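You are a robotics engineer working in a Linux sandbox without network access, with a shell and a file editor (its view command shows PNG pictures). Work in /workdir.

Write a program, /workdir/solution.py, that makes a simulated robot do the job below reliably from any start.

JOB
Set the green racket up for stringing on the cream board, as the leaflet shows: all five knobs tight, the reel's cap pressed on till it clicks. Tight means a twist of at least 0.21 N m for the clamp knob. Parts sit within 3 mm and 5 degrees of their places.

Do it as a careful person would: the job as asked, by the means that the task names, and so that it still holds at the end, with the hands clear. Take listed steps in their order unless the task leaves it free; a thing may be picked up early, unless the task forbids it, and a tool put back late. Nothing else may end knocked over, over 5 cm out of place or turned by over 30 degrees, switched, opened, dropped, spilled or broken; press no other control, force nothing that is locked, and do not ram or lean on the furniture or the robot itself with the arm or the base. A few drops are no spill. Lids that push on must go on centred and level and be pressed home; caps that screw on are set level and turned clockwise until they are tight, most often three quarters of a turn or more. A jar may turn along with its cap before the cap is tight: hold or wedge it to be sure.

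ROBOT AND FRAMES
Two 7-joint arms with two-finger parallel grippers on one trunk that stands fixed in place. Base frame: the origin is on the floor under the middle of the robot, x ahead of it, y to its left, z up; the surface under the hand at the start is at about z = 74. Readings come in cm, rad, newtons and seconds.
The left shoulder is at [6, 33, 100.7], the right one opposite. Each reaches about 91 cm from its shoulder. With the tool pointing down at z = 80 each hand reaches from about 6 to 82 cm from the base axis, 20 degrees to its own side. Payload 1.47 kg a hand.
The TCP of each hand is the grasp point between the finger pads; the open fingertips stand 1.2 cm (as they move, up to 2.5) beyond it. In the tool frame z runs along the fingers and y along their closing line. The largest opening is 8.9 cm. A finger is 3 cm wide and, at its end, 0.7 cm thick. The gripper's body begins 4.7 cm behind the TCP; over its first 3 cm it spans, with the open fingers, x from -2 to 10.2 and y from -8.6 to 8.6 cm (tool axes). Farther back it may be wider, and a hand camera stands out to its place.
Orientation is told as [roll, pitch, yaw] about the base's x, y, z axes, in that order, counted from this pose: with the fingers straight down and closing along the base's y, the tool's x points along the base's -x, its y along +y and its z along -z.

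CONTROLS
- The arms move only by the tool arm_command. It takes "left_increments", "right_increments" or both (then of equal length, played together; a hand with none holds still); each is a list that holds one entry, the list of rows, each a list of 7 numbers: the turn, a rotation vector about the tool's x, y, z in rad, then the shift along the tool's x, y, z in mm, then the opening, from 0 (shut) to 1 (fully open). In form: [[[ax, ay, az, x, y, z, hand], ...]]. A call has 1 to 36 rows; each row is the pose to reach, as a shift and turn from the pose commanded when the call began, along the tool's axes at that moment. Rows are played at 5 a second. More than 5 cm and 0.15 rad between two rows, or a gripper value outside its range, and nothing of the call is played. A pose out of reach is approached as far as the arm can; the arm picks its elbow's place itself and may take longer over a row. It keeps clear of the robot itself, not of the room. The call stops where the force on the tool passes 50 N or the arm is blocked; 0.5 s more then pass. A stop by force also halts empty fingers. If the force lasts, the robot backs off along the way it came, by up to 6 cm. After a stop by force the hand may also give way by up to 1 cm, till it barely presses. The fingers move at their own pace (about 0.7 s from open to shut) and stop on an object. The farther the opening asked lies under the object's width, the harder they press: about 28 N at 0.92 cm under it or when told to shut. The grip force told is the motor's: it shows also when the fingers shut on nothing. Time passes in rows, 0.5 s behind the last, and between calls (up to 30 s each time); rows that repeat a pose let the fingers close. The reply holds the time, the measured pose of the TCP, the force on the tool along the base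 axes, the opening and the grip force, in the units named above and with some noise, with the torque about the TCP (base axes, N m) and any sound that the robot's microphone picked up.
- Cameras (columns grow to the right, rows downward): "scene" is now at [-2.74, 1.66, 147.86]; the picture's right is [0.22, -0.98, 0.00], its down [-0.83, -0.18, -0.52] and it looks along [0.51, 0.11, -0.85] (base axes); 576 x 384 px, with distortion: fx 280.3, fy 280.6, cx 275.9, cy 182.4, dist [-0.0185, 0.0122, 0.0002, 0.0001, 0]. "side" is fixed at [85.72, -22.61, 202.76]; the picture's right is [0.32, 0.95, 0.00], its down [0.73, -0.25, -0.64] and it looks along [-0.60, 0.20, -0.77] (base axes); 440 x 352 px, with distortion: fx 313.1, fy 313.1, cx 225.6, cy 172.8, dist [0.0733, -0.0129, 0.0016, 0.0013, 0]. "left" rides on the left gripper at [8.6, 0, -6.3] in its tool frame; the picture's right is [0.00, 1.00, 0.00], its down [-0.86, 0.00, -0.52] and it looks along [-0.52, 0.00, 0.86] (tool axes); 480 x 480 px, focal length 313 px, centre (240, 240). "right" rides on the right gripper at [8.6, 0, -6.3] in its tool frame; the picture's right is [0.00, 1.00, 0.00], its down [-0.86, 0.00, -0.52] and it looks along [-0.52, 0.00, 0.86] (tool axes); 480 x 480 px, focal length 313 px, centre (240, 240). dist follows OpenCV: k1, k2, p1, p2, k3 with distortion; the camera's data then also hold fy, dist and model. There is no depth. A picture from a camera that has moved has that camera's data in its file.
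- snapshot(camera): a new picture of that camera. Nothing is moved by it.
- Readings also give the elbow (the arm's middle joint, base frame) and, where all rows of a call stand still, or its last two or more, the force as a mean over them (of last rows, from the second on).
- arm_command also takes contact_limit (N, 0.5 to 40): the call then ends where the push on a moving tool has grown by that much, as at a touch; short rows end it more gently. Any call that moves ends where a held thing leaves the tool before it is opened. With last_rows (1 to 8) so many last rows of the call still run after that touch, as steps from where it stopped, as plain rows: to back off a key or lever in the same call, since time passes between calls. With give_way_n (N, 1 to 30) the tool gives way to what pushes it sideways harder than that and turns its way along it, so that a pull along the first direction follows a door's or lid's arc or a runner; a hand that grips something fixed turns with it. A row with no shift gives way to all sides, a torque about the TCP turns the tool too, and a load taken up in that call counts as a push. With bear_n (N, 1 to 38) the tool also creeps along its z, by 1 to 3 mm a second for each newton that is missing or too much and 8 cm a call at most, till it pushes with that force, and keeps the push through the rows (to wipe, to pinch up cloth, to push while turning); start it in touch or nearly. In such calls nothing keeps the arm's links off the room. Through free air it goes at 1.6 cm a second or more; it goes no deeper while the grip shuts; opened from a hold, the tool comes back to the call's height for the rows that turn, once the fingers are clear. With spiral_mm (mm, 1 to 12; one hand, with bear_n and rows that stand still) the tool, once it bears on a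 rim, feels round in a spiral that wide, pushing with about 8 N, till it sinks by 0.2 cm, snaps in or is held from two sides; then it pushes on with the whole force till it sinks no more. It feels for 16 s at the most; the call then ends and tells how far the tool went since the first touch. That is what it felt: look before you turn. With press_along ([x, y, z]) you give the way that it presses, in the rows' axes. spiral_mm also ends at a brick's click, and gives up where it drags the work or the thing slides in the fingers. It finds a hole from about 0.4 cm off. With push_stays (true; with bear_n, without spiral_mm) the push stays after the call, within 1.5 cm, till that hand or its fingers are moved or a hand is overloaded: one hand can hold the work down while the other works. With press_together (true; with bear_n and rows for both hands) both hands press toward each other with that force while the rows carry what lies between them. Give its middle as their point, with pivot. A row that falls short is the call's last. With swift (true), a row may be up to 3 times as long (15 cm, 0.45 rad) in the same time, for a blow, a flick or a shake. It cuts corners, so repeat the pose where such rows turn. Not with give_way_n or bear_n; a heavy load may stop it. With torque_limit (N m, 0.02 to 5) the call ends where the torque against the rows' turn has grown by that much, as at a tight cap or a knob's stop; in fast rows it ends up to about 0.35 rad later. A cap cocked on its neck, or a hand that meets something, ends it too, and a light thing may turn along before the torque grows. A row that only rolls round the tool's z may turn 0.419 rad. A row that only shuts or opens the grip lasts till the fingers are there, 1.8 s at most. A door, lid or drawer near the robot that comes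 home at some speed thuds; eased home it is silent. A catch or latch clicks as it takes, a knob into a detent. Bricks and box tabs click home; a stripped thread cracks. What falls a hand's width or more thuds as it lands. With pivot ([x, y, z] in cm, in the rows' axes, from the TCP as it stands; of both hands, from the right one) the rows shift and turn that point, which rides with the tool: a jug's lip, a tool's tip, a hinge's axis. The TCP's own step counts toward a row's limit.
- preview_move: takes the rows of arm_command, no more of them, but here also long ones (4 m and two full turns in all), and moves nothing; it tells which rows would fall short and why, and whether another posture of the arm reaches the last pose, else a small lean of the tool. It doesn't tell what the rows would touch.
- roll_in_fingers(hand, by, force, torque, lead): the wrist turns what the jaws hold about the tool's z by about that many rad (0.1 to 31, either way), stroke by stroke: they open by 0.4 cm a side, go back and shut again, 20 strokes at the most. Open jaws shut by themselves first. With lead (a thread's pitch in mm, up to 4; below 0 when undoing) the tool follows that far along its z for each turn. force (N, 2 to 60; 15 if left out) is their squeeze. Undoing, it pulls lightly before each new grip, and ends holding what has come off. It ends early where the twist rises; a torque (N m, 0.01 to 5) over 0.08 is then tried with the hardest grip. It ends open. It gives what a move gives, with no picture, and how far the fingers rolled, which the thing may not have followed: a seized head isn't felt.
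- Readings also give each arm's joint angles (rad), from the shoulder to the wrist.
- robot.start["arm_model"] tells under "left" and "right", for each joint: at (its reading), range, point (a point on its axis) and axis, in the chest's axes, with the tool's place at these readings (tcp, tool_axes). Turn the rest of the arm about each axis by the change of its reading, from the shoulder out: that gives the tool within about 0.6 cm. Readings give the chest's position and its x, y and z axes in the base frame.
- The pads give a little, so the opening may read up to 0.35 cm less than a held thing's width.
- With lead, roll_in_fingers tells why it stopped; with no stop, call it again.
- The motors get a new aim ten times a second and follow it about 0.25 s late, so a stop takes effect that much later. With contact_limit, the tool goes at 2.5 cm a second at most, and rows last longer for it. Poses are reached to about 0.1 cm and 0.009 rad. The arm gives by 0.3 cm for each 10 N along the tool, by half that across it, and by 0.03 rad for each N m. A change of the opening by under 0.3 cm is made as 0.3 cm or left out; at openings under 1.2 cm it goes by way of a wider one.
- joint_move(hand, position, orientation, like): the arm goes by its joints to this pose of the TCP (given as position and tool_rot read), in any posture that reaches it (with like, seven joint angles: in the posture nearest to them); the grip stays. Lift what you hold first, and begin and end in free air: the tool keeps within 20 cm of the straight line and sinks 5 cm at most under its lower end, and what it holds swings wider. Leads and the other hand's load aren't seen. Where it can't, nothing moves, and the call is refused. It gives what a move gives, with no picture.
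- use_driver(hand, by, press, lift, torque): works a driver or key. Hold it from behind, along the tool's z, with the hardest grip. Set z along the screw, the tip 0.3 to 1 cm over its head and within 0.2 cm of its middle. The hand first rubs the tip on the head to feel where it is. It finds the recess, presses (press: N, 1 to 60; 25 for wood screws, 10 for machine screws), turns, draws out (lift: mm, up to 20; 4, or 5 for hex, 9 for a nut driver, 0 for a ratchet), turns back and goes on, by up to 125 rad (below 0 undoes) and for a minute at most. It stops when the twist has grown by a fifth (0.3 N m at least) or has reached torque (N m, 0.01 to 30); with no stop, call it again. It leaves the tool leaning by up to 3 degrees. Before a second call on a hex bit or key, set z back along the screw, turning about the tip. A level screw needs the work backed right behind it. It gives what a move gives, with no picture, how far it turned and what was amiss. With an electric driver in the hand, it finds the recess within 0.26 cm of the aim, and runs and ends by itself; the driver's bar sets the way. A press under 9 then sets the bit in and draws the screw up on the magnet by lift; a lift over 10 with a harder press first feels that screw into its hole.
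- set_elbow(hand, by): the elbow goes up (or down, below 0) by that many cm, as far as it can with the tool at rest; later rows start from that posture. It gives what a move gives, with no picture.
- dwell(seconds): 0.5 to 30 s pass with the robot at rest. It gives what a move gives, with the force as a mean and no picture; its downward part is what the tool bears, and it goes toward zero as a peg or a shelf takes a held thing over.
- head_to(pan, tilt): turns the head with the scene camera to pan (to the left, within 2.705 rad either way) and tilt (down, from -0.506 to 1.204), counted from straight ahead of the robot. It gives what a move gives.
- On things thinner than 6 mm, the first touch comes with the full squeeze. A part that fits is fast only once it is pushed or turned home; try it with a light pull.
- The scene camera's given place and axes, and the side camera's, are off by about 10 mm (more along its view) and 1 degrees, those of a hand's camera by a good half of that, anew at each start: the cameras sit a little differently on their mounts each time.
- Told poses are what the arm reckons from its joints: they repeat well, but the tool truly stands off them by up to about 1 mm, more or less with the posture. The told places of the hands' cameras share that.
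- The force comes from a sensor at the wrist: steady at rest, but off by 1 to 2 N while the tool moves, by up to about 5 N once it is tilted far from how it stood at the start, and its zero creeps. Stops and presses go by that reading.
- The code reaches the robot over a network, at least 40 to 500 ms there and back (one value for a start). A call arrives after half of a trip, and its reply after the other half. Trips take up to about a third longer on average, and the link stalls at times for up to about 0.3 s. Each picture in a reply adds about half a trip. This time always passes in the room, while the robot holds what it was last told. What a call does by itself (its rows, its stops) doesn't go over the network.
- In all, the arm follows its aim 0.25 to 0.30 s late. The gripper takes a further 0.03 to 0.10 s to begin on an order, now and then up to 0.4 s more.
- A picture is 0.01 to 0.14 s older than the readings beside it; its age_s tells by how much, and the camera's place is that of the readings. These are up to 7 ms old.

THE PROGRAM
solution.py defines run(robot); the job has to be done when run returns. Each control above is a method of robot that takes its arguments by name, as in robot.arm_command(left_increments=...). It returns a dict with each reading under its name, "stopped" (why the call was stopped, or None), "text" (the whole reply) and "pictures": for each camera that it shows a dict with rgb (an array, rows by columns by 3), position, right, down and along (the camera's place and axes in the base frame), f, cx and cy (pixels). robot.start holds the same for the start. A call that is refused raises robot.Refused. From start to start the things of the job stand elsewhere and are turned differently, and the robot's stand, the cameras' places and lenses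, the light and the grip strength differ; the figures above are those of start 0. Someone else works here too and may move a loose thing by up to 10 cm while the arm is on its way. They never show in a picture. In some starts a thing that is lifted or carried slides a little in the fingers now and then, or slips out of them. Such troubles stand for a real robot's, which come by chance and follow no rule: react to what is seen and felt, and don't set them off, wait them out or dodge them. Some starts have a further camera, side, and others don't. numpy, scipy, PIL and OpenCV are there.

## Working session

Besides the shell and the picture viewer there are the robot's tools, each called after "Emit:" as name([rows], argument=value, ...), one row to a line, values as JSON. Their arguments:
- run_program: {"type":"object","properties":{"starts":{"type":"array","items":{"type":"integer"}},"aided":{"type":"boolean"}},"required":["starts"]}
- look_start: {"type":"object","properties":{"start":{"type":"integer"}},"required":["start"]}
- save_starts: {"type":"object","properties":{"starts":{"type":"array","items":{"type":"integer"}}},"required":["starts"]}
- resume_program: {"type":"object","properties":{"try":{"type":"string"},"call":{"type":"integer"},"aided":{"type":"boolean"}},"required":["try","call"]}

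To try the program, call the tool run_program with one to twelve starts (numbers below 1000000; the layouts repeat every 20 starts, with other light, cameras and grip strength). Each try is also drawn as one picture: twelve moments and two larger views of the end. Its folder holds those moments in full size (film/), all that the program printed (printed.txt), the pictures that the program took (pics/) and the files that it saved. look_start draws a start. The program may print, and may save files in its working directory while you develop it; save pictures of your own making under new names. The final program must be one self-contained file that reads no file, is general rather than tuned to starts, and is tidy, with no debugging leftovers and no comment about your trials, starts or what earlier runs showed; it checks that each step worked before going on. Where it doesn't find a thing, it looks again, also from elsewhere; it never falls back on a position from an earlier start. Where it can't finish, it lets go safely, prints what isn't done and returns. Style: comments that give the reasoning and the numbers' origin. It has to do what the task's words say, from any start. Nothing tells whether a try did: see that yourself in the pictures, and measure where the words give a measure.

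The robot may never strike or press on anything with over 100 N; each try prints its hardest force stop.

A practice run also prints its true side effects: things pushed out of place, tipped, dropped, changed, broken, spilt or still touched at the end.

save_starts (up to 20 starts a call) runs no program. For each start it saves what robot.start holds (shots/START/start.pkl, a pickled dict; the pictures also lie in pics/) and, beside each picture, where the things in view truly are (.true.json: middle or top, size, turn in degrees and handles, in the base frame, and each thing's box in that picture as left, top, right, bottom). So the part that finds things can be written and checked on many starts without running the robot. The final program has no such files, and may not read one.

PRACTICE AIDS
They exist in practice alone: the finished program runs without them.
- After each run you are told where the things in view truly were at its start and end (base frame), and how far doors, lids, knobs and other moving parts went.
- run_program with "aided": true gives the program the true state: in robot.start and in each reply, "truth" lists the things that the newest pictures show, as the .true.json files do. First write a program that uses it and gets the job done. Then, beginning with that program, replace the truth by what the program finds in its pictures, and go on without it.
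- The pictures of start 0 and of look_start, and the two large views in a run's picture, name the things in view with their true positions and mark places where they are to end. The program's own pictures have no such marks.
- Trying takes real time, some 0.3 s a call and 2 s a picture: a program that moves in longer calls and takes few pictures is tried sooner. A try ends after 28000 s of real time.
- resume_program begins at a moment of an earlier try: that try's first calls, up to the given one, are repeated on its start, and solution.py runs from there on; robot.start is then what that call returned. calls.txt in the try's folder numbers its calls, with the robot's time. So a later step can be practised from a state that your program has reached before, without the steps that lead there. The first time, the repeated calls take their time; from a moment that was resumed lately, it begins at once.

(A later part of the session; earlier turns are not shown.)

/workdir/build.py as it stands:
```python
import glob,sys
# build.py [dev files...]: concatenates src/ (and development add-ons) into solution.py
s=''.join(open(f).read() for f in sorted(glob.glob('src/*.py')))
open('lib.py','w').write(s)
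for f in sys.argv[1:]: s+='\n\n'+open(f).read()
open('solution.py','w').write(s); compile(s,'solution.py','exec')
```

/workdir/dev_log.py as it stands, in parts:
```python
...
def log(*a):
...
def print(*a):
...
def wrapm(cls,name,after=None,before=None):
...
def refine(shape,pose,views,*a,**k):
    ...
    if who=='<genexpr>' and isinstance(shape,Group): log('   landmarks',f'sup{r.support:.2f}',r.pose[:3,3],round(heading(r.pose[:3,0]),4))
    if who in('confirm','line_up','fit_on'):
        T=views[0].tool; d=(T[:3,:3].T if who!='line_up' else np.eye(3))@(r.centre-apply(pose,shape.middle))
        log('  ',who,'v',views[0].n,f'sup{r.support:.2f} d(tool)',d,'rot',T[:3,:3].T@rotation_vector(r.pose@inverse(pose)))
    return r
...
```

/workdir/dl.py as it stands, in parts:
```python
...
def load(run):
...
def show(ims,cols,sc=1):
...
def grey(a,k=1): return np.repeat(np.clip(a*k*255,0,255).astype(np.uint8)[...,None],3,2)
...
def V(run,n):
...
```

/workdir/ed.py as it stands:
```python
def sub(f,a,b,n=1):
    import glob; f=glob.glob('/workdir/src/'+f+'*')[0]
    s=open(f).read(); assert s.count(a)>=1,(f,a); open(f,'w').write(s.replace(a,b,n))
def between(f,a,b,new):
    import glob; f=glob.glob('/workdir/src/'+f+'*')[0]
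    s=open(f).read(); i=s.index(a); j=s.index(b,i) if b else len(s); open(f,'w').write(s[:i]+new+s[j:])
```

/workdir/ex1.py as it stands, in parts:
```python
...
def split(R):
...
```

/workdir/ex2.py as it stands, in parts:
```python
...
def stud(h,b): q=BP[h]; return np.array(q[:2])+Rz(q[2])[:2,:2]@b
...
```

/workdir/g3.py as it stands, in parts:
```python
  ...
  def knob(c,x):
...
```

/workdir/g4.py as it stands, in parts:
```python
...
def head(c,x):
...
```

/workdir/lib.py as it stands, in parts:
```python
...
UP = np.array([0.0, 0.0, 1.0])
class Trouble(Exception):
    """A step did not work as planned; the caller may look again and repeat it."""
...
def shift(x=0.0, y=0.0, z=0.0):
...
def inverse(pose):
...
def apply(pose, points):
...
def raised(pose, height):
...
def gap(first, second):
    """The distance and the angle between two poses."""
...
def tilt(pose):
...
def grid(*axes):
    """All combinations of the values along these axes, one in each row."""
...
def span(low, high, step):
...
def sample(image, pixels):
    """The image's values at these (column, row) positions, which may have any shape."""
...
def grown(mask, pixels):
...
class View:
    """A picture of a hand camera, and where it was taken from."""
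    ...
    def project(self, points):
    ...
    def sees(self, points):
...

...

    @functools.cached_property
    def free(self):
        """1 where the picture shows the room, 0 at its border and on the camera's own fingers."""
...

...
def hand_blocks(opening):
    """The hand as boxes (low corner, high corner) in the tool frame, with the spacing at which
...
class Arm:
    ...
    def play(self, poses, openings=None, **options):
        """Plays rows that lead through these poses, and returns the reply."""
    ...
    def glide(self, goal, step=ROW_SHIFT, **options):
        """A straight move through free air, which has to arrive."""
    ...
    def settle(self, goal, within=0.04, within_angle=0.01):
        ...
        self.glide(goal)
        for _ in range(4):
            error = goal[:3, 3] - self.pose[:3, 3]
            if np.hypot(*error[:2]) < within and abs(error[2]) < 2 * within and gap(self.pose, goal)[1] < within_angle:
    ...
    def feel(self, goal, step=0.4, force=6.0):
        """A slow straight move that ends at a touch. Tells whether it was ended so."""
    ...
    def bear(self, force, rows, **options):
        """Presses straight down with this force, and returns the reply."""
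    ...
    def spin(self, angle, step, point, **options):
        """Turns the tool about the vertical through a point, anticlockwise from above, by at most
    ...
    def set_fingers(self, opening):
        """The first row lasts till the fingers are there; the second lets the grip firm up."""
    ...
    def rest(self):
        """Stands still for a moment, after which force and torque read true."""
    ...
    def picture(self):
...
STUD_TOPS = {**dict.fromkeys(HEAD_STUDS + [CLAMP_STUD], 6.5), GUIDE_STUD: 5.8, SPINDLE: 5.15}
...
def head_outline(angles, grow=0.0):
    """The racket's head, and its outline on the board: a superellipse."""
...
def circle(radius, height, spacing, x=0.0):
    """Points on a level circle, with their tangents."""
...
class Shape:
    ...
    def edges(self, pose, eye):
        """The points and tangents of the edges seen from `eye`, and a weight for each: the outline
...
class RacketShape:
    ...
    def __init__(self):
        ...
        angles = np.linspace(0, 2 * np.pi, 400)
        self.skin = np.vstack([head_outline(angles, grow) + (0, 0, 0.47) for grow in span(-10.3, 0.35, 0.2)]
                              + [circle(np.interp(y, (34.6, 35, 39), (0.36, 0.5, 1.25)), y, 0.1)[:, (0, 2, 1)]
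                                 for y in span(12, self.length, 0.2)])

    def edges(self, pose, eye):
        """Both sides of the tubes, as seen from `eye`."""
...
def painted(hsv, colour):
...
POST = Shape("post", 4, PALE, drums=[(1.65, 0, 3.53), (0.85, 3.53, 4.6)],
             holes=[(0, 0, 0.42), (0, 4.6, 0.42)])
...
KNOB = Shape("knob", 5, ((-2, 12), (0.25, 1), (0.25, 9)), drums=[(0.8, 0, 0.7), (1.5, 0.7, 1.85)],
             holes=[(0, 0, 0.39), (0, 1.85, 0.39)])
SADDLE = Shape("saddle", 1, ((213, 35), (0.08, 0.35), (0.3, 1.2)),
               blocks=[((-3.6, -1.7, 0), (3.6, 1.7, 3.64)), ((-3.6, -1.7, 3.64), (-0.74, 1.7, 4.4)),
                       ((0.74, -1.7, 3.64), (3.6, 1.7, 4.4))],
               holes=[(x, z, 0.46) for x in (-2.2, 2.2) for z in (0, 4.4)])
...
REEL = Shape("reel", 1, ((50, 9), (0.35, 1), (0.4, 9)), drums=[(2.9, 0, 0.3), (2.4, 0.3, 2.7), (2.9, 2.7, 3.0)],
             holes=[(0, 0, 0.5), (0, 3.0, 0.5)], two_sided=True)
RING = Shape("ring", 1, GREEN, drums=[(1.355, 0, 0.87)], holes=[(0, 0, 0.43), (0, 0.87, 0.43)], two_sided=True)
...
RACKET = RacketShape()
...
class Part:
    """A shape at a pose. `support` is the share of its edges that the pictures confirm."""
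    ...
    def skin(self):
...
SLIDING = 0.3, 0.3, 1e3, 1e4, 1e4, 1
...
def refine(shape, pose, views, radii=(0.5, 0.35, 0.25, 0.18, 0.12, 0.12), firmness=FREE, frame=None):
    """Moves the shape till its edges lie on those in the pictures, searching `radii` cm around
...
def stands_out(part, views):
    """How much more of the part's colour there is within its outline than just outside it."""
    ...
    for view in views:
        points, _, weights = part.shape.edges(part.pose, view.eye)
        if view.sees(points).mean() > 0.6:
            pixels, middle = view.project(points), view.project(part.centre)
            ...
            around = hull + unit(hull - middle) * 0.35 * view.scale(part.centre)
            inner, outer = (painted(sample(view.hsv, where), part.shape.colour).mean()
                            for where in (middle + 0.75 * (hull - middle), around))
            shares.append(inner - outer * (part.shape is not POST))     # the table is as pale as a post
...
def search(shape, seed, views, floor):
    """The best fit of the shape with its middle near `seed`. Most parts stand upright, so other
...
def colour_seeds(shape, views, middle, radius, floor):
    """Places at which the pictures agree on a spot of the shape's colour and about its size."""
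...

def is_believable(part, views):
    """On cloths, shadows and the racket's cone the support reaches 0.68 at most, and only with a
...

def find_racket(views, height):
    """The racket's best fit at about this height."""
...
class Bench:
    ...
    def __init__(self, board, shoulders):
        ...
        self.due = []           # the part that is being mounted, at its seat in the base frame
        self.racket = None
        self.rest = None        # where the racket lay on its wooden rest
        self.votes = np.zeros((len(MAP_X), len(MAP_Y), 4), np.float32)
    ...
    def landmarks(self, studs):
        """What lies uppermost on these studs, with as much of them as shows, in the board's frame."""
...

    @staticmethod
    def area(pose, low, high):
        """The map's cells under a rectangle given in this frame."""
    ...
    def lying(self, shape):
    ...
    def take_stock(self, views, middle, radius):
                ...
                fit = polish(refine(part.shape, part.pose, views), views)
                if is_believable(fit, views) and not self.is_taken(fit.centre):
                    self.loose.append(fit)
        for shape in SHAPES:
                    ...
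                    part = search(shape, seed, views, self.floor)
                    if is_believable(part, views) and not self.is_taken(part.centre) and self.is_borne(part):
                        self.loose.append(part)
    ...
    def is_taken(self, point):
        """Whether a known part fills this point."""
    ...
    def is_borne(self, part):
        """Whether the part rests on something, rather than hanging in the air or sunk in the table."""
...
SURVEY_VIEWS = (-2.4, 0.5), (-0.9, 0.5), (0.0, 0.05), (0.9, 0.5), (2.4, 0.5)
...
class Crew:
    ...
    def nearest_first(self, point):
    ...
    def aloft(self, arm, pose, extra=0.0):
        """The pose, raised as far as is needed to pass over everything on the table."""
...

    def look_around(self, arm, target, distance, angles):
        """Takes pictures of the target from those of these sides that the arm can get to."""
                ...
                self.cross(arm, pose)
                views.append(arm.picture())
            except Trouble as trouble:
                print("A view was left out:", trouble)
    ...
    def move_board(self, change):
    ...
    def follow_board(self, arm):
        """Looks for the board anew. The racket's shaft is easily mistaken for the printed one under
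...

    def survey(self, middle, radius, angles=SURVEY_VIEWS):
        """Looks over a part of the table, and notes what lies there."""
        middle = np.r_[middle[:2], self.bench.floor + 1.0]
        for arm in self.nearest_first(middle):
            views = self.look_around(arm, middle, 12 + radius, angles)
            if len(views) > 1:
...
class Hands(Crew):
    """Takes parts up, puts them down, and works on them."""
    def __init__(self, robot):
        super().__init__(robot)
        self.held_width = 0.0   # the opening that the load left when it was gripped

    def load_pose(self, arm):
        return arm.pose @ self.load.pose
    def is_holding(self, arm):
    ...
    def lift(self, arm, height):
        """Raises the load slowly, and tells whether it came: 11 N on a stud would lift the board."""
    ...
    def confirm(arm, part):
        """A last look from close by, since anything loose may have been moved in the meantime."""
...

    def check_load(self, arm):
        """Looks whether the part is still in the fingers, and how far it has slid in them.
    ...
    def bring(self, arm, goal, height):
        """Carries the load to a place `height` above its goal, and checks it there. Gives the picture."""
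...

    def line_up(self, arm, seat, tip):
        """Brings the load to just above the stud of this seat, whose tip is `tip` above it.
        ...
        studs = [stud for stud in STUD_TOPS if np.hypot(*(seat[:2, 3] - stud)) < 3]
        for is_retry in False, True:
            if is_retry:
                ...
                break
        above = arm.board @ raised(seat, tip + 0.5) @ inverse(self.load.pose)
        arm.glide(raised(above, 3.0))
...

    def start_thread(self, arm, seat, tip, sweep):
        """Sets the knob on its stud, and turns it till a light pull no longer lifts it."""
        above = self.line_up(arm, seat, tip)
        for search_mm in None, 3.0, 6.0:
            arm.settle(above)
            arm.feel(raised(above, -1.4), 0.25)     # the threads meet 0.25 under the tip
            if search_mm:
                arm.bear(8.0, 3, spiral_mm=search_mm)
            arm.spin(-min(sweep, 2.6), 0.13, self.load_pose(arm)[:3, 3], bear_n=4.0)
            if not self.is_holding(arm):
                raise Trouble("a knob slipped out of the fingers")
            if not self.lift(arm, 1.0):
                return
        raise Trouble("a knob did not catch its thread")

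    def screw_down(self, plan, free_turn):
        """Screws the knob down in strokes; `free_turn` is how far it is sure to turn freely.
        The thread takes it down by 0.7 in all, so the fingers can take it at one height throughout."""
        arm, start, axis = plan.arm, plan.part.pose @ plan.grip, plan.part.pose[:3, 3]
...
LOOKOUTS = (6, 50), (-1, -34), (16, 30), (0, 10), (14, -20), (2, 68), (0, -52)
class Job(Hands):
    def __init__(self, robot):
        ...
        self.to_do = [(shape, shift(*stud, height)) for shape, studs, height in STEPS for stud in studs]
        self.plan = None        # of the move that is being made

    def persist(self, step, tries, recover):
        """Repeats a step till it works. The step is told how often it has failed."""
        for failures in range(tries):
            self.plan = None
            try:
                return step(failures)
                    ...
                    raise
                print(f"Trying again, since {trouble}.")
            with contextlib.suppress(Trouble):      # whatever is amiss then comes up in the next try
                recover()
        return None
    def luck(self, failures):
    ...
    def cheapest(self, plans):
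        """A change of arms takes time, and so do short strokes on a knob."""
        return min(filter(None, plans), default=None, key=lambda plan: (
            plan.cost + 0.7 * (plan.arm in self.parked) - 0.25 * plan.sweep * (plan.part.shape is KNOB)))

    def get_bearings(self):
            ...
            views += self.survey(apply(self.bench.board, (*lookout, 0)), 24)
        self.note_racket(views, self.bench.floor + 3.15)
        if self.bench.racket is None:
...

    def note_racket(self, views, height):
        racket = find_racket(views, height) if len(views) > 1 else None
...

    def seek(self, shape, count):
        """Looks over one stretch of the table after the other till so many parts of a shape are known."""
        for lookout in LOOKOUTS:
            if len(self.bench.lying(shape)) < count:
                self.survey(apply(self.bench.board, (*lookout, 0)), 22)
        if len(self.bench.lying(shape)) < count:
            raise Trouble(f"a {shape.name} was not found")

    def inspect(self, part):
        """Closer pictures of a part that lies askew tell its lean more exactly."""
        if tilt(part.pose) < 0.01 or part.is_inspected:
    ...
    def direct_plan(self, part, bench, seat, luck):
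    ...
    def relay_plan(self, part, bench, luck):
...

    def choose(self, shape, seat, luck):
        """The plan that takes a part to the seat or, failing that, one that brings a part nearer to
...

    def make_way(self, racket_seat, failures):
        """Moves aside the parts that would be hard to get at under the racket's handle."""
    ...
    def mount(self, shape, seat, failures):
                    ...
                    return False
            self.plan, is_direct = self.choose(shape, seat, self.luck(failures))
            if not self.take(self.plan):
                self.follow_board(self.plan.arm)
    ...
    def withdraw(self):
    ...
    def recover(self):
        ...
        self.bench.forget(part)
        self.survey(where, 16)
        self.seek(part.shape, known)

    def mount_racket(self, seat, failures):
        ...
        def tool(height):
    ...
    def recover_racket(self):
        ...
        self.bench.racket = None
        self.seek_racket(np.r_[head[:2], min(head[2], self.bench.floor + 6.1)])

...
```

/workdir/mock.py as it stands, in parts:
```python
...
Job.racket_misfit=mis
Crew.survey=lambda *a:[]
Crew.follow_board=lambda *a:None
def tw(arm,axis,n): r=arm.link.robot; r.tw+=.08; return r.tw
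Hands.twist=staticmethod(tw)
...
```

View /workdir/v/a.png

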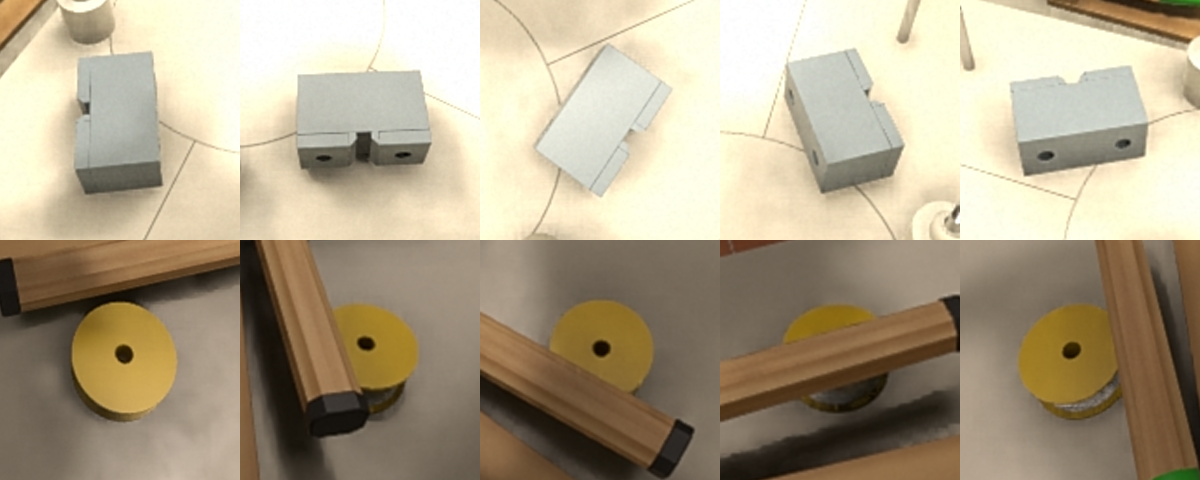

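```bash
cd /workdir && export OMP_NUM_THREADS=1 && python3 - <<'EOF'
from dl import *
ims=[]
for n in (107,109,111):
    v=V('020_start101',n); ims+=[grey(painted(v.hsv,SADDLE.colour).astype(float))//2+v.rgb//2]
    for p in((64.7,15.4,79.5),(58,12,76.1),(66,8,76.1),(62,24,76.1)):
        u=v.project(np.array(p)); print(sample(v.rgb,u[None])[0],sample(v.hsv,u[None])[0],end=' | ')
    print()
show(ims,3,0.7)
EOF
awk '$0~/ 45[0-9]\.[0-9] /' runs/020_start114/calls.txt | cut -c1-260 | tail -6; head -3 runs/020_start114/calls.txt | cut -c1-200; grep -n "joint_move was" -B4 runs/020_start109/log.txt | head -5 | cut -c1-170
```

```text
[185 188 179] [224.42   0.09   0.8 ] | [255 255 248] [237.76   0.1    1.11] | [253 253 217] [67.83  0.03  1.  ] | [241 223 187] [22.96  0.12  0.95] | 
[231 232 219] [214.7    0.01   0.91] | [233 215 182] [32.85  0.17  0.91] | [255 255 218] [60.06  0.09  1.  ] | [255 255 231] [60.    0.03  1.  ] | 
[202 208 199] [213.17   0.05   0.84] | [252 252 229] [58.96  0.02  0.99] | [254 253 230] [50.02  0.02  1.  ] | [255 255 239] [240.     0.01   1.01] | 
193 450.2 s dwell
194 450.6 s snapshot
195 453.7 s arm_command
196 456.5 s joint_move
197 457.6 s arm_command
198 458.7 s arm_command
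1 3.6 s joint_move
2 7.8 s joint_move
3 9.1 s dwell
102-594/120    feel True short 0.6 [10.48 -6.84  4.6 ] F[-0.5  0.   1.3] T[ 0.01 -0.09 -0.01] w3.36/27.7 stopped in row 13 (left h
103-598/120    fit_on v 57 sup0.75 d(tool) [ 0.01  0.01 -0.08] rot [ 0. -0. -0.]
104-598/120 == pad [-10.4    6.82] 0
105-598/124 plan  left pad[ 25.3 -24.   75.3]t0m0.84 cost0.0 tilt0.00/0.00 open5.0 sweep5.5 tip [0.  0.  0.2] goal [24.02 13.74 80.73]
106:605/124 REFUSED joint_move was refused: it found no way there; nothing moved
```

View /workdir/v/a.png

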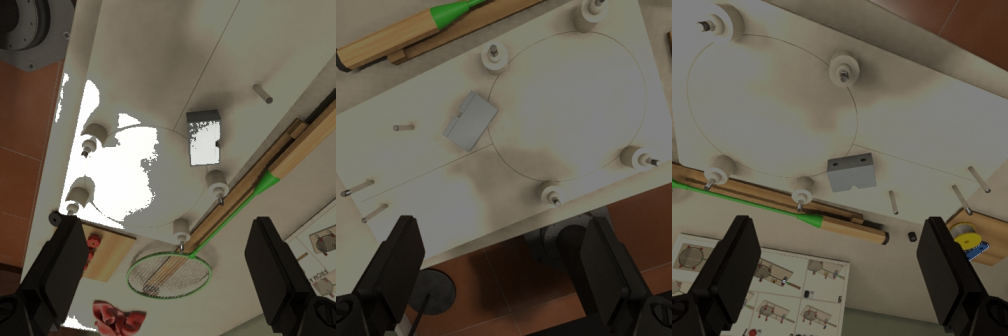

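```bash
cd /workdir && cp lib.py lib_old.py && cat > e5.py <<'EOF'
from ed import *
between('15',"    @functools.cached_property\n    def free(","    @functools.cached_property\n    def hsv",'''    def silhouette(self, points):
        """The pixels that a convex body with these points covers."""
        mask = np.zeros(self.rgb.shape[:2], np.uint8)
        pixels = self.project(points[(points - self.eye) @ self.camera[:3, 2] > 0.5])
        if len(pixels):
            cv2.fillConvexPoly(mask, cv2.convexHull(np.clip(pixels, -4e3, 4e3).astype(np.int32)), 1)
        return mask > 0

    def hide(self, points):
        """Leaves out of account what lies behind this convex body."""
        self.free[grown(self.silhouette(points), 3)] = 0

    @functools.cached_property
    def free(self):
        """1 where the picture shows the room, 0 at its border and on the camera's own fingers."""
        mask = np.any([self.silhouette(apply(self.tool, grid(*zip(low, high))))
                       for low, high, _ in hand_blocks(self.opening)[:8]], axis=0)
        mask[[0, -1]] = mask[:, [0, -1]] = True
        return (~grown(mask, 5)).astype(np.float32)

    @functools.cached_property
    def balanced(self):
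        """The colours as shares of those of the table and the board, which fill most of any
        picture. This takes out the exposure and the colour cast. Where pale things are
        overexposed their hue is lost: such pixels are left out, and then count as white."""
        colours = cv2.GaussianBlur(self.rgb, (0, 0), 0.7).astype(np.float32)
        glaring = (colours.max(2) > 248) & (colours.min(2) > 170)
        some = colours[::4, ::4][self.free[::4, ::4] > 0]
        pale = some[some.min(1) >= np.percentile(some.min(1), 65)]
        if (pale.max(1) > 248).mean() > 0.3:
            some = some[some.max(1) <= 248]
            pale = some[some.min(1) >= np.percentile(some.min(1), 80)] if len(some) else pale
        colours /= np.maximum(np.median(pale, axis=0), 1)
        colours[glaring] = colours[glaring].mean(1, keepdims=True)
        return colours

''')
sub('45',"""        if view.sees(points).mean() > 0.6:""","""        if view.sees(points).mean() > 0.5:""")
sub('45',"points, _, weights = part.shape.edges(part.pose, view.eye)\n        if view.sees(points).mean() > 0.5","points = part.shape.edges(part.pose, view.eye)[0]\n        if view.sees(points).mean() > 0.5")
sub('45',"""            inner, outer = (painted(sample(view.hsv, where), part.shape.colour).mean()
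                            for where""","""            inner, outer = (np.average(painted(sample(view.hsv, where), part.shape.colour),
                                       weights=sample(view.free, where) + 1e-3)
                            for where""")
between('45',"def is_believable","def find_racket",'''def is_believable(part, views, leniency=0):
    """On cloths, shadows and the racket's cone the support reaches 0.68 at most, and only with a
    contrast under 0.6. The saddle's grey differs least from that of a shadow. Less is asked where
    a part was seen before, or where it has been looked for in vain."""
    part.merit = part.support * stands_out(part, views) + 0.12 * (part.shape is SADDLE)
    return part.support > 0.55 - 0.04 * min(leniency, 2) and part.merit > 0.42 - 0.1 * min(leniency, 3)


''')
sub('50',"""        self.racket = None
        self.rest""","""        self.missed = collections.Counter()     # how often each shape has been looked for in vain
        self.racket = None
        self.rest""")
sub('50',"""                if is_believable(fit, views) and not self.is_taken(fit.centre):
                    self.loose.append(fit)""","""                is_unmoved = part not in self.due and np.linalg.norm(fit.centre - part.centre) < 0.3
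                if is_believable(fit, views, self.missed[part.shape] + is_unmoved) and not self.is_taken(fit.centre):
                    self.loose.append(fit)""")
sub('50',"""                    if is_believable(part, views) and not self.is_taken(part.centre) and self.is_borne(part):""","""                    if (is_believable(part, views, self.missed[shape]) and not self.is_taken(part.centre)
                            and self.is_borne(part)):""")
sub('40',"""        self.skin = np.vstack([head_outline(angles, grow) + (0, 0, 0.47) for grow in span(-10.3, 0.35, 0.2)]
                              + [circle(np.interp(y, (34.6, 35, 39), (0.36, 0.5, 1.25)), y, 0.1)[:, (0, 2, 1)]
                                 for y in span(12, self.length, 0.2)])
""","""        head = [head_outline(angles, grow) + (0, 0, 0.47 if grow > -0.5 else 0.15)      # the frame, the strings
                for grow in span(-10.3, 0.35, 0.2)]
        self.skin = np.vstack(head + [circle(np.interp(y, (34.6, 35, 39), (0.36, 0.5, 1.25)), y, 0.1)[:, (0, 2, 1)]
                                      for y in span(12, self.length, 0.2)])
        self.handle = self.skin[self.skin[:, 1] > 35][::7]
""")
sub('70',"""                views.append(arm.picture())
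""","""                views.append(self.picture(arm))
""")
sub('70',"""    def look_around(self""","""    def picture(self, arm):
        \"\"\"A picture of the table, without what the racket's handle and the load hide of it.\"\"\"
        view = arm.picture()
        if self.bench.racket:
            view.hide(apply(self.bench.racket.pose, RACKET.handle))
        if self.load and self.load.shape is not RACKET:
            view.hide(apply(view.tool, self.load.skin))
        return view

    def look_around(self""")
sub('70',"""    def survey(self, middle, radius, angles=SURVEY_VIEWS):
        \"\"\"Looks over a part of the table, and notes what lies there.\"\"\"
        middle = np.r_[middle[:2], self.bench.floor + 1.0]
        for arm in self.nearest_first(middle):
            views = self.look_around(arm, middle, 12 + radius, angles)""","""    def survey(self, middle, radius, aside=0.0):
        \"\"\"Looks over a part of the table, and notes what lies there. `aside` turns the set of views.\"\"\"
        middle = np.r_[middle[:2], self.bench.floor + 1.0]
        for arm in self.nearest_first(middle):
            views = self.look_around(arm, middle, 12 + radius, np.add(SURVEY_VIEWS, (aside, 0)))""")
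sub('80',"""        self.held_width = 0.0   # the opening that the load left when it was gripped
""","""        self.held_width = 0.0   # the opening that the load left when it was gripped
        self.doubted = None     # the place at which the last look from close by did not show a part
""")
between('80',"    @staticmethod\n    def confirm","    def check_load",'''    def confirm(self, arm, part):
        """A last look from close by, since anything loose may have been moved in the meantime. A part
        that was missed so, and has then been found in the same place, is hidden from here: it is felt for."""
        views = [self.picture(arm)]
        if part.shape is RACKET:    # little more than the shaft is in sight, which says least about its length
            fit = refine(RACKET, part.pose, views, firmness=(0.3, 20, 1e3, 1e4, 1e4, 300),
                         frame=part.pose @ shift(y=RACKET.balance))
        else:
            fit = refine(part.shape, part.pose, views, firmness=SLIDING)
        doubted, self.doubted = self.doubted, None
        if fit.support > 0.45 and gap(fit.pose, part.pose)[0] < 0.6:
            part.pose = fit.pose
        elif doubted is None or np.linalg.norm(part.centre - doubted) > 0.5:
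            self.doubted = part.centre
            raise Trouble(f"a {part.shape.name} was not where it had been seen")

''')
between('80',"        for is_retry in False, True:","        above = arm.board @ raised(seat, tip + 0.5)",'''        # From 4 above it the camera mostly sees past the load to the stud.
        if not self.spot_studs(arm, self.bring(arm, arm.board @ seat, tip + 4.0), studs):
            self.follow_board(arm)
            self.spot_studs(arm, self.bring(arm, arm.board @ seat, tip + 4.0), studs)
''')
sub('80',"    def line_up(self",'''    def spot_studs(self, arm, view, studs):
        """Corrects the board's place by these studs or, if they are hidden, makes sure of it by the
        others. Tells whether the board is about where it was."""
        view.hide(apply(view.tool, self.load.skin))
        for chosen in studs, STUD_TOPS:
            fit = refine(self.bench.landmarks(chosen), arm.board, [view], firmness=(2, 2, 1e3, 1e4, 1e4, 1e4))
            off = (fit.pose - arm.board)[:2, 3]
            if fit.support > 0.33 and np.hypot(*off) < 0.35:    # a bare stud has the least support, about 0.4
                self.move_board(shift(*off * (chosen is studs)))
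                return True
        return False

    def line_up(self''')
between('80',"    def start_thread","    def screw_down",'''    def start_thread(self, arm, seat, tip, sweep):
        """Sets the knob on its stud, and turns it till a light pull no longer lifts it."""
        def offset():
            return (self.load_pose(arm) - arm.board @ seat)[:3, 3]

        for is_retry in False, True, True:
            arm.feel(raised(self.line_up(arm, seat, tip), -1.4), 0.25)
            if is_retry and offset()[2] > tip - 0.17:       # the threads meet 0.25 under the tip
                arm.bear(8.0, 3, spiral_mm=3.0)
            if np.hypot(*offset()[:2]) < 0.45:
                arm.spin(-min(sweep, 2.6), 0.13, self.load_pose(arm)[:3, 3], bear_n=4.0)
            if not self.is_holding(arm):
                raise Trouble("a knob slipped out of the fingers")
            if not self.lift(arm, 1.0):
                return
        raise Trouble("a knob did not catch its thread")

''')
sub('90',"""        self.plan = None        # of the move that is being made
""","""        self.plan = None        # of the move that is being made
        self.setbacks = collections.Counter()       # of each arm, in the present step
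""")
sub('90',"""        for failures in range(tries):
            self.plan = None
""","""        self.setbacks.clear()
        for failures in range(tries):
            self.plan = None
""")
sub('90',"""                print(f"Trying again, since {trouble}.")
""","""                print(f"Trying again, since {trouble}.")
            self.setbacks[self.plan and self.plan.arm] += 1
""")
sub('90','''        """A change of arms takes time, and so do short strokes on a knob."""
        return min(filter(None, plans), default=None, key=lambda plan: (
            plan.cost + 0.7 * (plan.arm in self.parked) - 0.25 * plan.sweep * (plan.part.shape is KNOB)))''','''        """A change of arms takes time, and so do short strokes on a knob; but what one arm has
        failed at, the other may do."""
        return min(filter(None, plans), default=None, key=lambda plan: (
            plan.cost + 0.7 * (plan.arm in self.parked) + 0.8 * self.setbacks[plan.arm]
            - 0.25 * plan.sweep * (plan.part.shape is KNOB)))''')
between('90',"    def seek(self","    def inspect",'''    def seek(self, shape, count):
        """Looks over one stretch of the table after the other till so many parts of a shape are known."""
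        for lookout in LOOKOUTS:
            if len(self.bench.lying(shape)) < count:
                self.survey(apply(self.bench.board, (*lookout, 0)), 22, self.random.uniform(-0.6, 0.6))
        if len(self.bench.lying(shape)) < count:
            self.bench.missed[shape] += 1
            raise Trouble(f"a {shape.name} was not found")

''')
between('90',"    def choose(self","    def make_way",'''    def choose(self, shape, seat, luck, by_relay):
        """The plan that takes a part to the seat or, failing that or if so asked, one that brings a
        part nearer to it or a neighbour out of its way. Tells whether it is the first kind."""
        place = apply(self.bench.board, seat[:3, 3])
        shoulder = self.nearest_first(place)[0].shoulder
        parts = sorted(self.bench.lying(shape), key=lambda part: (
            round(tilt(part.pose), 1), np.linalg.norm(part.centre - shoulder) + 20 * luck(1)[0]))
        # One that has been dropped at the stud is in the way of all the others.
        parts = [part for part in parts if np.hypot(*(part.centre - place)[:2]) < 2.5] or parts
        self.inspect(parts[0])
        neighbours = [other for other in self.bench.loose
                      if other.shape is not shape and np.linalg.norm(other.centre - parts[0].centre) < 7]
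        direct = ((self.direct_plan(part, self.bench, seat, luck), True) for part in parts)
        relays = ((self.relay_plan(part, self.bench, luck), False) for part in parts + neighbours)
        for plan, is_direct in itertools.chain(*((relays, direct) if by_relay else (direct, relays))):
            if plan:
                return plan, is_direct
        self.survey(parts[0].centre, 14, self.random.uniform(-0.6, 0.6))
        raise Trouble(f"no way was found to take a {shape.name}")

''')
sub('90',"""        for _ in range(4):
            self.seek(shape, 1)""","""        for moves in range(4):
            self.seek(shape, 1)""")
sub('90',"""            self.plan, is_direct = self.choose(shape, seat, self.luck(failures))
""","""            # A part that keeps failing may do better from another place.
            self.plan, is_direct = self.choose(shape, seat, self.luck(failures), failures in (3, 6) and not moves)
""")
sub('90',"""        self.survey(where, 16)
        self.seek(part.shape, known)""","""        self.survey(where, 16)
        if self.plan:
            self.seek(part.shape, known)""")
EOF
python3 e5.py; sed -i "s/('confirm','line_up','fit_on')/('confirm','spot_studs','fit_on')/; s/who!='line_up'/who!='spot_studs'/" dev_log.py
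python3 - <<'EOF'
s=open('/workdir/mock.py').read()
s=s.replace("Crew.survey=lambda *a:[]","Crew.survey=lambda *a:[]\nCrew.picture=lambda *a:None\nHands.spot_studs=lambda *a:True")
open('/workdir/mock.py','w').write(s)
EOF
cat > q19.py <<'EOF'
# merits of the known parts in logged surveys, old against new
import lib,lib_old,pickle,glob,sys,cv2,numpy as np
def mk(L,run,n):
    d=pickle.load(open(f'{run}/v{n:03d}.pkl','rb')); v=L.View.__new__(L.View); v.rgb=cv2.imdecode(d['jpg'],1); v.focal=313.4; v.centre=np.array([239.5,239.5]); v.tool=d['tool']; v.camera=v.tool@d['mount']; v.opening=d['opening']; v.fields={}; return v
import ast,re,collections
R=collections.defaultdict(list)
for run in sorted(glob.glob('runs/019*')+glob.glob('runs/020*')):
    D=pickle.load(open(run+'/bench.pkl','rb')); S=[l for l in open(run+'/log.txt') if ' survey ' in l][:2]
    for l in S:
        mid=np.array(re.search(r'survey \[([^\]]*)\]',l)[1].split(),float); ns=ast.literal_eval(re.search(r'\] (\[[^\]]*\])',l)[1])
        vs={L:[mk(L,run,n) for n in ns] for L in(lib_old,lib)}
        for name,pose,m in D['loose']:
            if np.hypot(*(pose[:2,3]-mid[:2]))<24:
                R[name].append([L.stands_out(L.Part({s.name:s for s in L.SHAPES}[name],pose),vs[L]) for L in(lib_old,lib)])
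for k,v in R.items():
    v=np.array(v); print(k,len(v),v.min(0).round(2),v.mean(0).round(2),(v[:,1]-v[:,0]).min().round(2))
EOF
export OMP_NUM_THREADS=1; python3 build.py dev_log.py && (python3 q19.py & timeout 280 python3 mock.py 4; wait); python3 - <<'EOF'
from dl import *
for run,sh,c,ns in(('020_start101',SADDLE,(64.7,15.4,77.8),range(107,112)),('020_start101',SADDLE,(64.7,15.4,77.8),range(52,57)),('020_start113',REEL,(36.9,54.7,75.5),range(80,85)),('020_start113',REEL,(36.9,54.7,75.5),range(65,70)),('020_start113',REEL,(36.9,54.7,75.5),range(105,110))):
    vs=[V(run,n) for n in ns]; c=np.array(c)
    if sh is REEL:
        for v in vs: v.hide(apply(v.d['board']@shift(z=4),RACKET.handle))
    S=colour_seeds(sh,vs,c,22,74.); print(sh.name,[round(float(np.linalg.norm(s-c)),1) for s in S][:10])
    for s in [s for s in S if np.linalg.norm(s-c)<4]:
        p=search(sh,s,vs,74.); print('  ',s,p.centre,round(tilt(p.pose),2),round(p.support,2),round(stands_out(p,vs),2),is_believable(p,vs))
EOF
```

```text
saddle 16 [0.54 0.54] [0.71 0.71] -0.0
bar 17 [0.94 0.94] [0.98 0.98] 0.0
knob 85 [0.71 0.71] [0.87 0.87] -0.05
reel 17 [0.68 0.7 ] [0.81 0.81] -0.08
ring 16 [1. 1.] [1. 1.] -0.0
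cap 16 [0.76 0.76] [0.94 0.93] -0.02
post 68 [0.69 0.69] [0.85 0.85] 0.0
pad 68 [0.87 0.87] [0.98 0.99] -0.11
4 1297s cpu54  | poL0.7 poL0.7 poL1.1 poL1.2 saL0.5 raL0.0 baL0.2 paL0.0 paL0.0 paL0.0 paL0.0 knL0.0 SL0.0/5.5 knL0.0 ~ ~ SL0.0/5.5 knL0.0 SL0.0/5.5 knL0.0 SL0.0/5.5 knL0.0 SL0.0/5.5 reL1.2 riL0.0 caL1.1
saddle [0.8]
   [64.7 15.4 78.6] [64.64 15.46 77.78] 1.57 0.76 0.8 True
saddle [2.0]
   [63.9 16.6 79.2] [64.66 15.37 77.76] 1.57 0.8 0.42 True
reel [1.5]
   [36.1 54.7 76.8] [36.81 54.63 75.49] 0.0 0.89 0.86 True
reel [1.5]
   [36.1 54.7 76.8] [36.84 54.65 75.53] 0.0 0.87 0.85 True
reel [2.1]
   [36.5 55.5 77.4] [36.85 54.61 75.53] 0.0 0.85 0.58 True
```

```bash
cd /workdir && cat > e6.py <<'EOF'
from ed import *
between('90',"    def note_racket(","    def seek(self",'''    def note_racket(self, views):
        """Looks for the racket in these pictures: on its rest, on the posts, on the table, on the studs."""
        self.bench.racket = None
        for height in (3.15, 6.1, 1.0, 4.6, 8.5) if len(views) > 1 else ():
            racket = find_racket(views, self.bench.floor + height)
            if racket.support > (self.bench.racket.support if self.bench.racket else 0.5):
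                self.bench.racket = racket
            if racket.support > 0.7:
                break

    def seek_racket(self, head=None):
        """Looks at the racket's head where it should be, then behind the board and on it."""
        places = apply(self.bench.board, [(20, -28, 1), (0, 0, 4), (20, -10, 1), (10, -15, 2), (32, -20, 0)])
        for place in ([] if head is None else [head]) + list(places):
            for arm in self.nearest_first(place):
                self.note_racket(self.look_around(arm, place, 33, SURVEY_VIEWS))
                if self.bench.racket:
                    return
        raise Trouble("the racket was not found")

''')
sub('90',"self.note_racket(views, self.bench.floor + 3.15)","self.note_racket(views)")
sub('90',"self.seek_racket(np.r_[head[:2], min(head[2], self.bench.floor + 6.1)])","self.seek_racket(np.r_[head[:2], self.bench.floor + 3.5])")
EOF
python3 e6.py; cat > dev_drop.py <<'EOF'
RNG=np.random.default_rng(int(os.getcwd().split('start')[-1])); DROPPED=set()
def drop(self,arm,goal):
    sh=self.load.shape; DROPPED.add(sh.name); a=arm.pose; way=(goal@inverse(self.load.pose)-a)[:3,3]*(1,1,0)*RNG.uniform(.2,.95)
    n=max(int(np.linalg.norm(way)/3)+1,3); n=min(n,30)
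    arm.play([shift(*way*(i+1)/n)@a for i in range(n)],[0.]*(n-1)+[min(self.held_width+1.5,8.9)])
    log('DROP',sh.name,self.load_pose(arm)[:3,3]); arm.rest(); arm.set_fingers(0.)
    raise Trouble(f'a {sh.name} was dropped on purpose')
_bring,_lay=Hands.bring,Hands.lay_racket
def bring(self,arm,goal,h):
    if self.load.shape.name not in DROPPED: drop(self,arm,goal)
    return _bring(self,arm,goal,h)
def lay(self,arm,seat,o):
    if 'racket' not in DROPPED: arm.glide(self.aloft(arm,seat@inverse(self.load.pose)),2.5) if 0 else None; drop(self,arm,seat)
    return _lay(self,arm,seat,o)
Hands.bring,Hands.lay_racket=bring,lay
def trim(r,s,*a): s.to_do=[x for i,x in enumerate(s.to_do) if i not in (9,10,12,13,14)]
wrapm(Job,'__init__',trim)
Job.tighten=lambda *a:None
_persist=Job.persist
def persist(self,step,tries,recover):
    try: return _persist(self,step,min(tries,5),recover)
    except Trouble as t:
        if not self.to_do or self.to_do[0][0] in (POST,SADDLE,REEL,RING): raise
        print('GAVE UP',self.to_do[0][0].name,t); self.withdraw()
        if self.to_do[0][0] is RACKET: raise
Job.persist=persist
EOF
python3 build.py dev_log.py dev_drop.py
```

```text
(no output)
```

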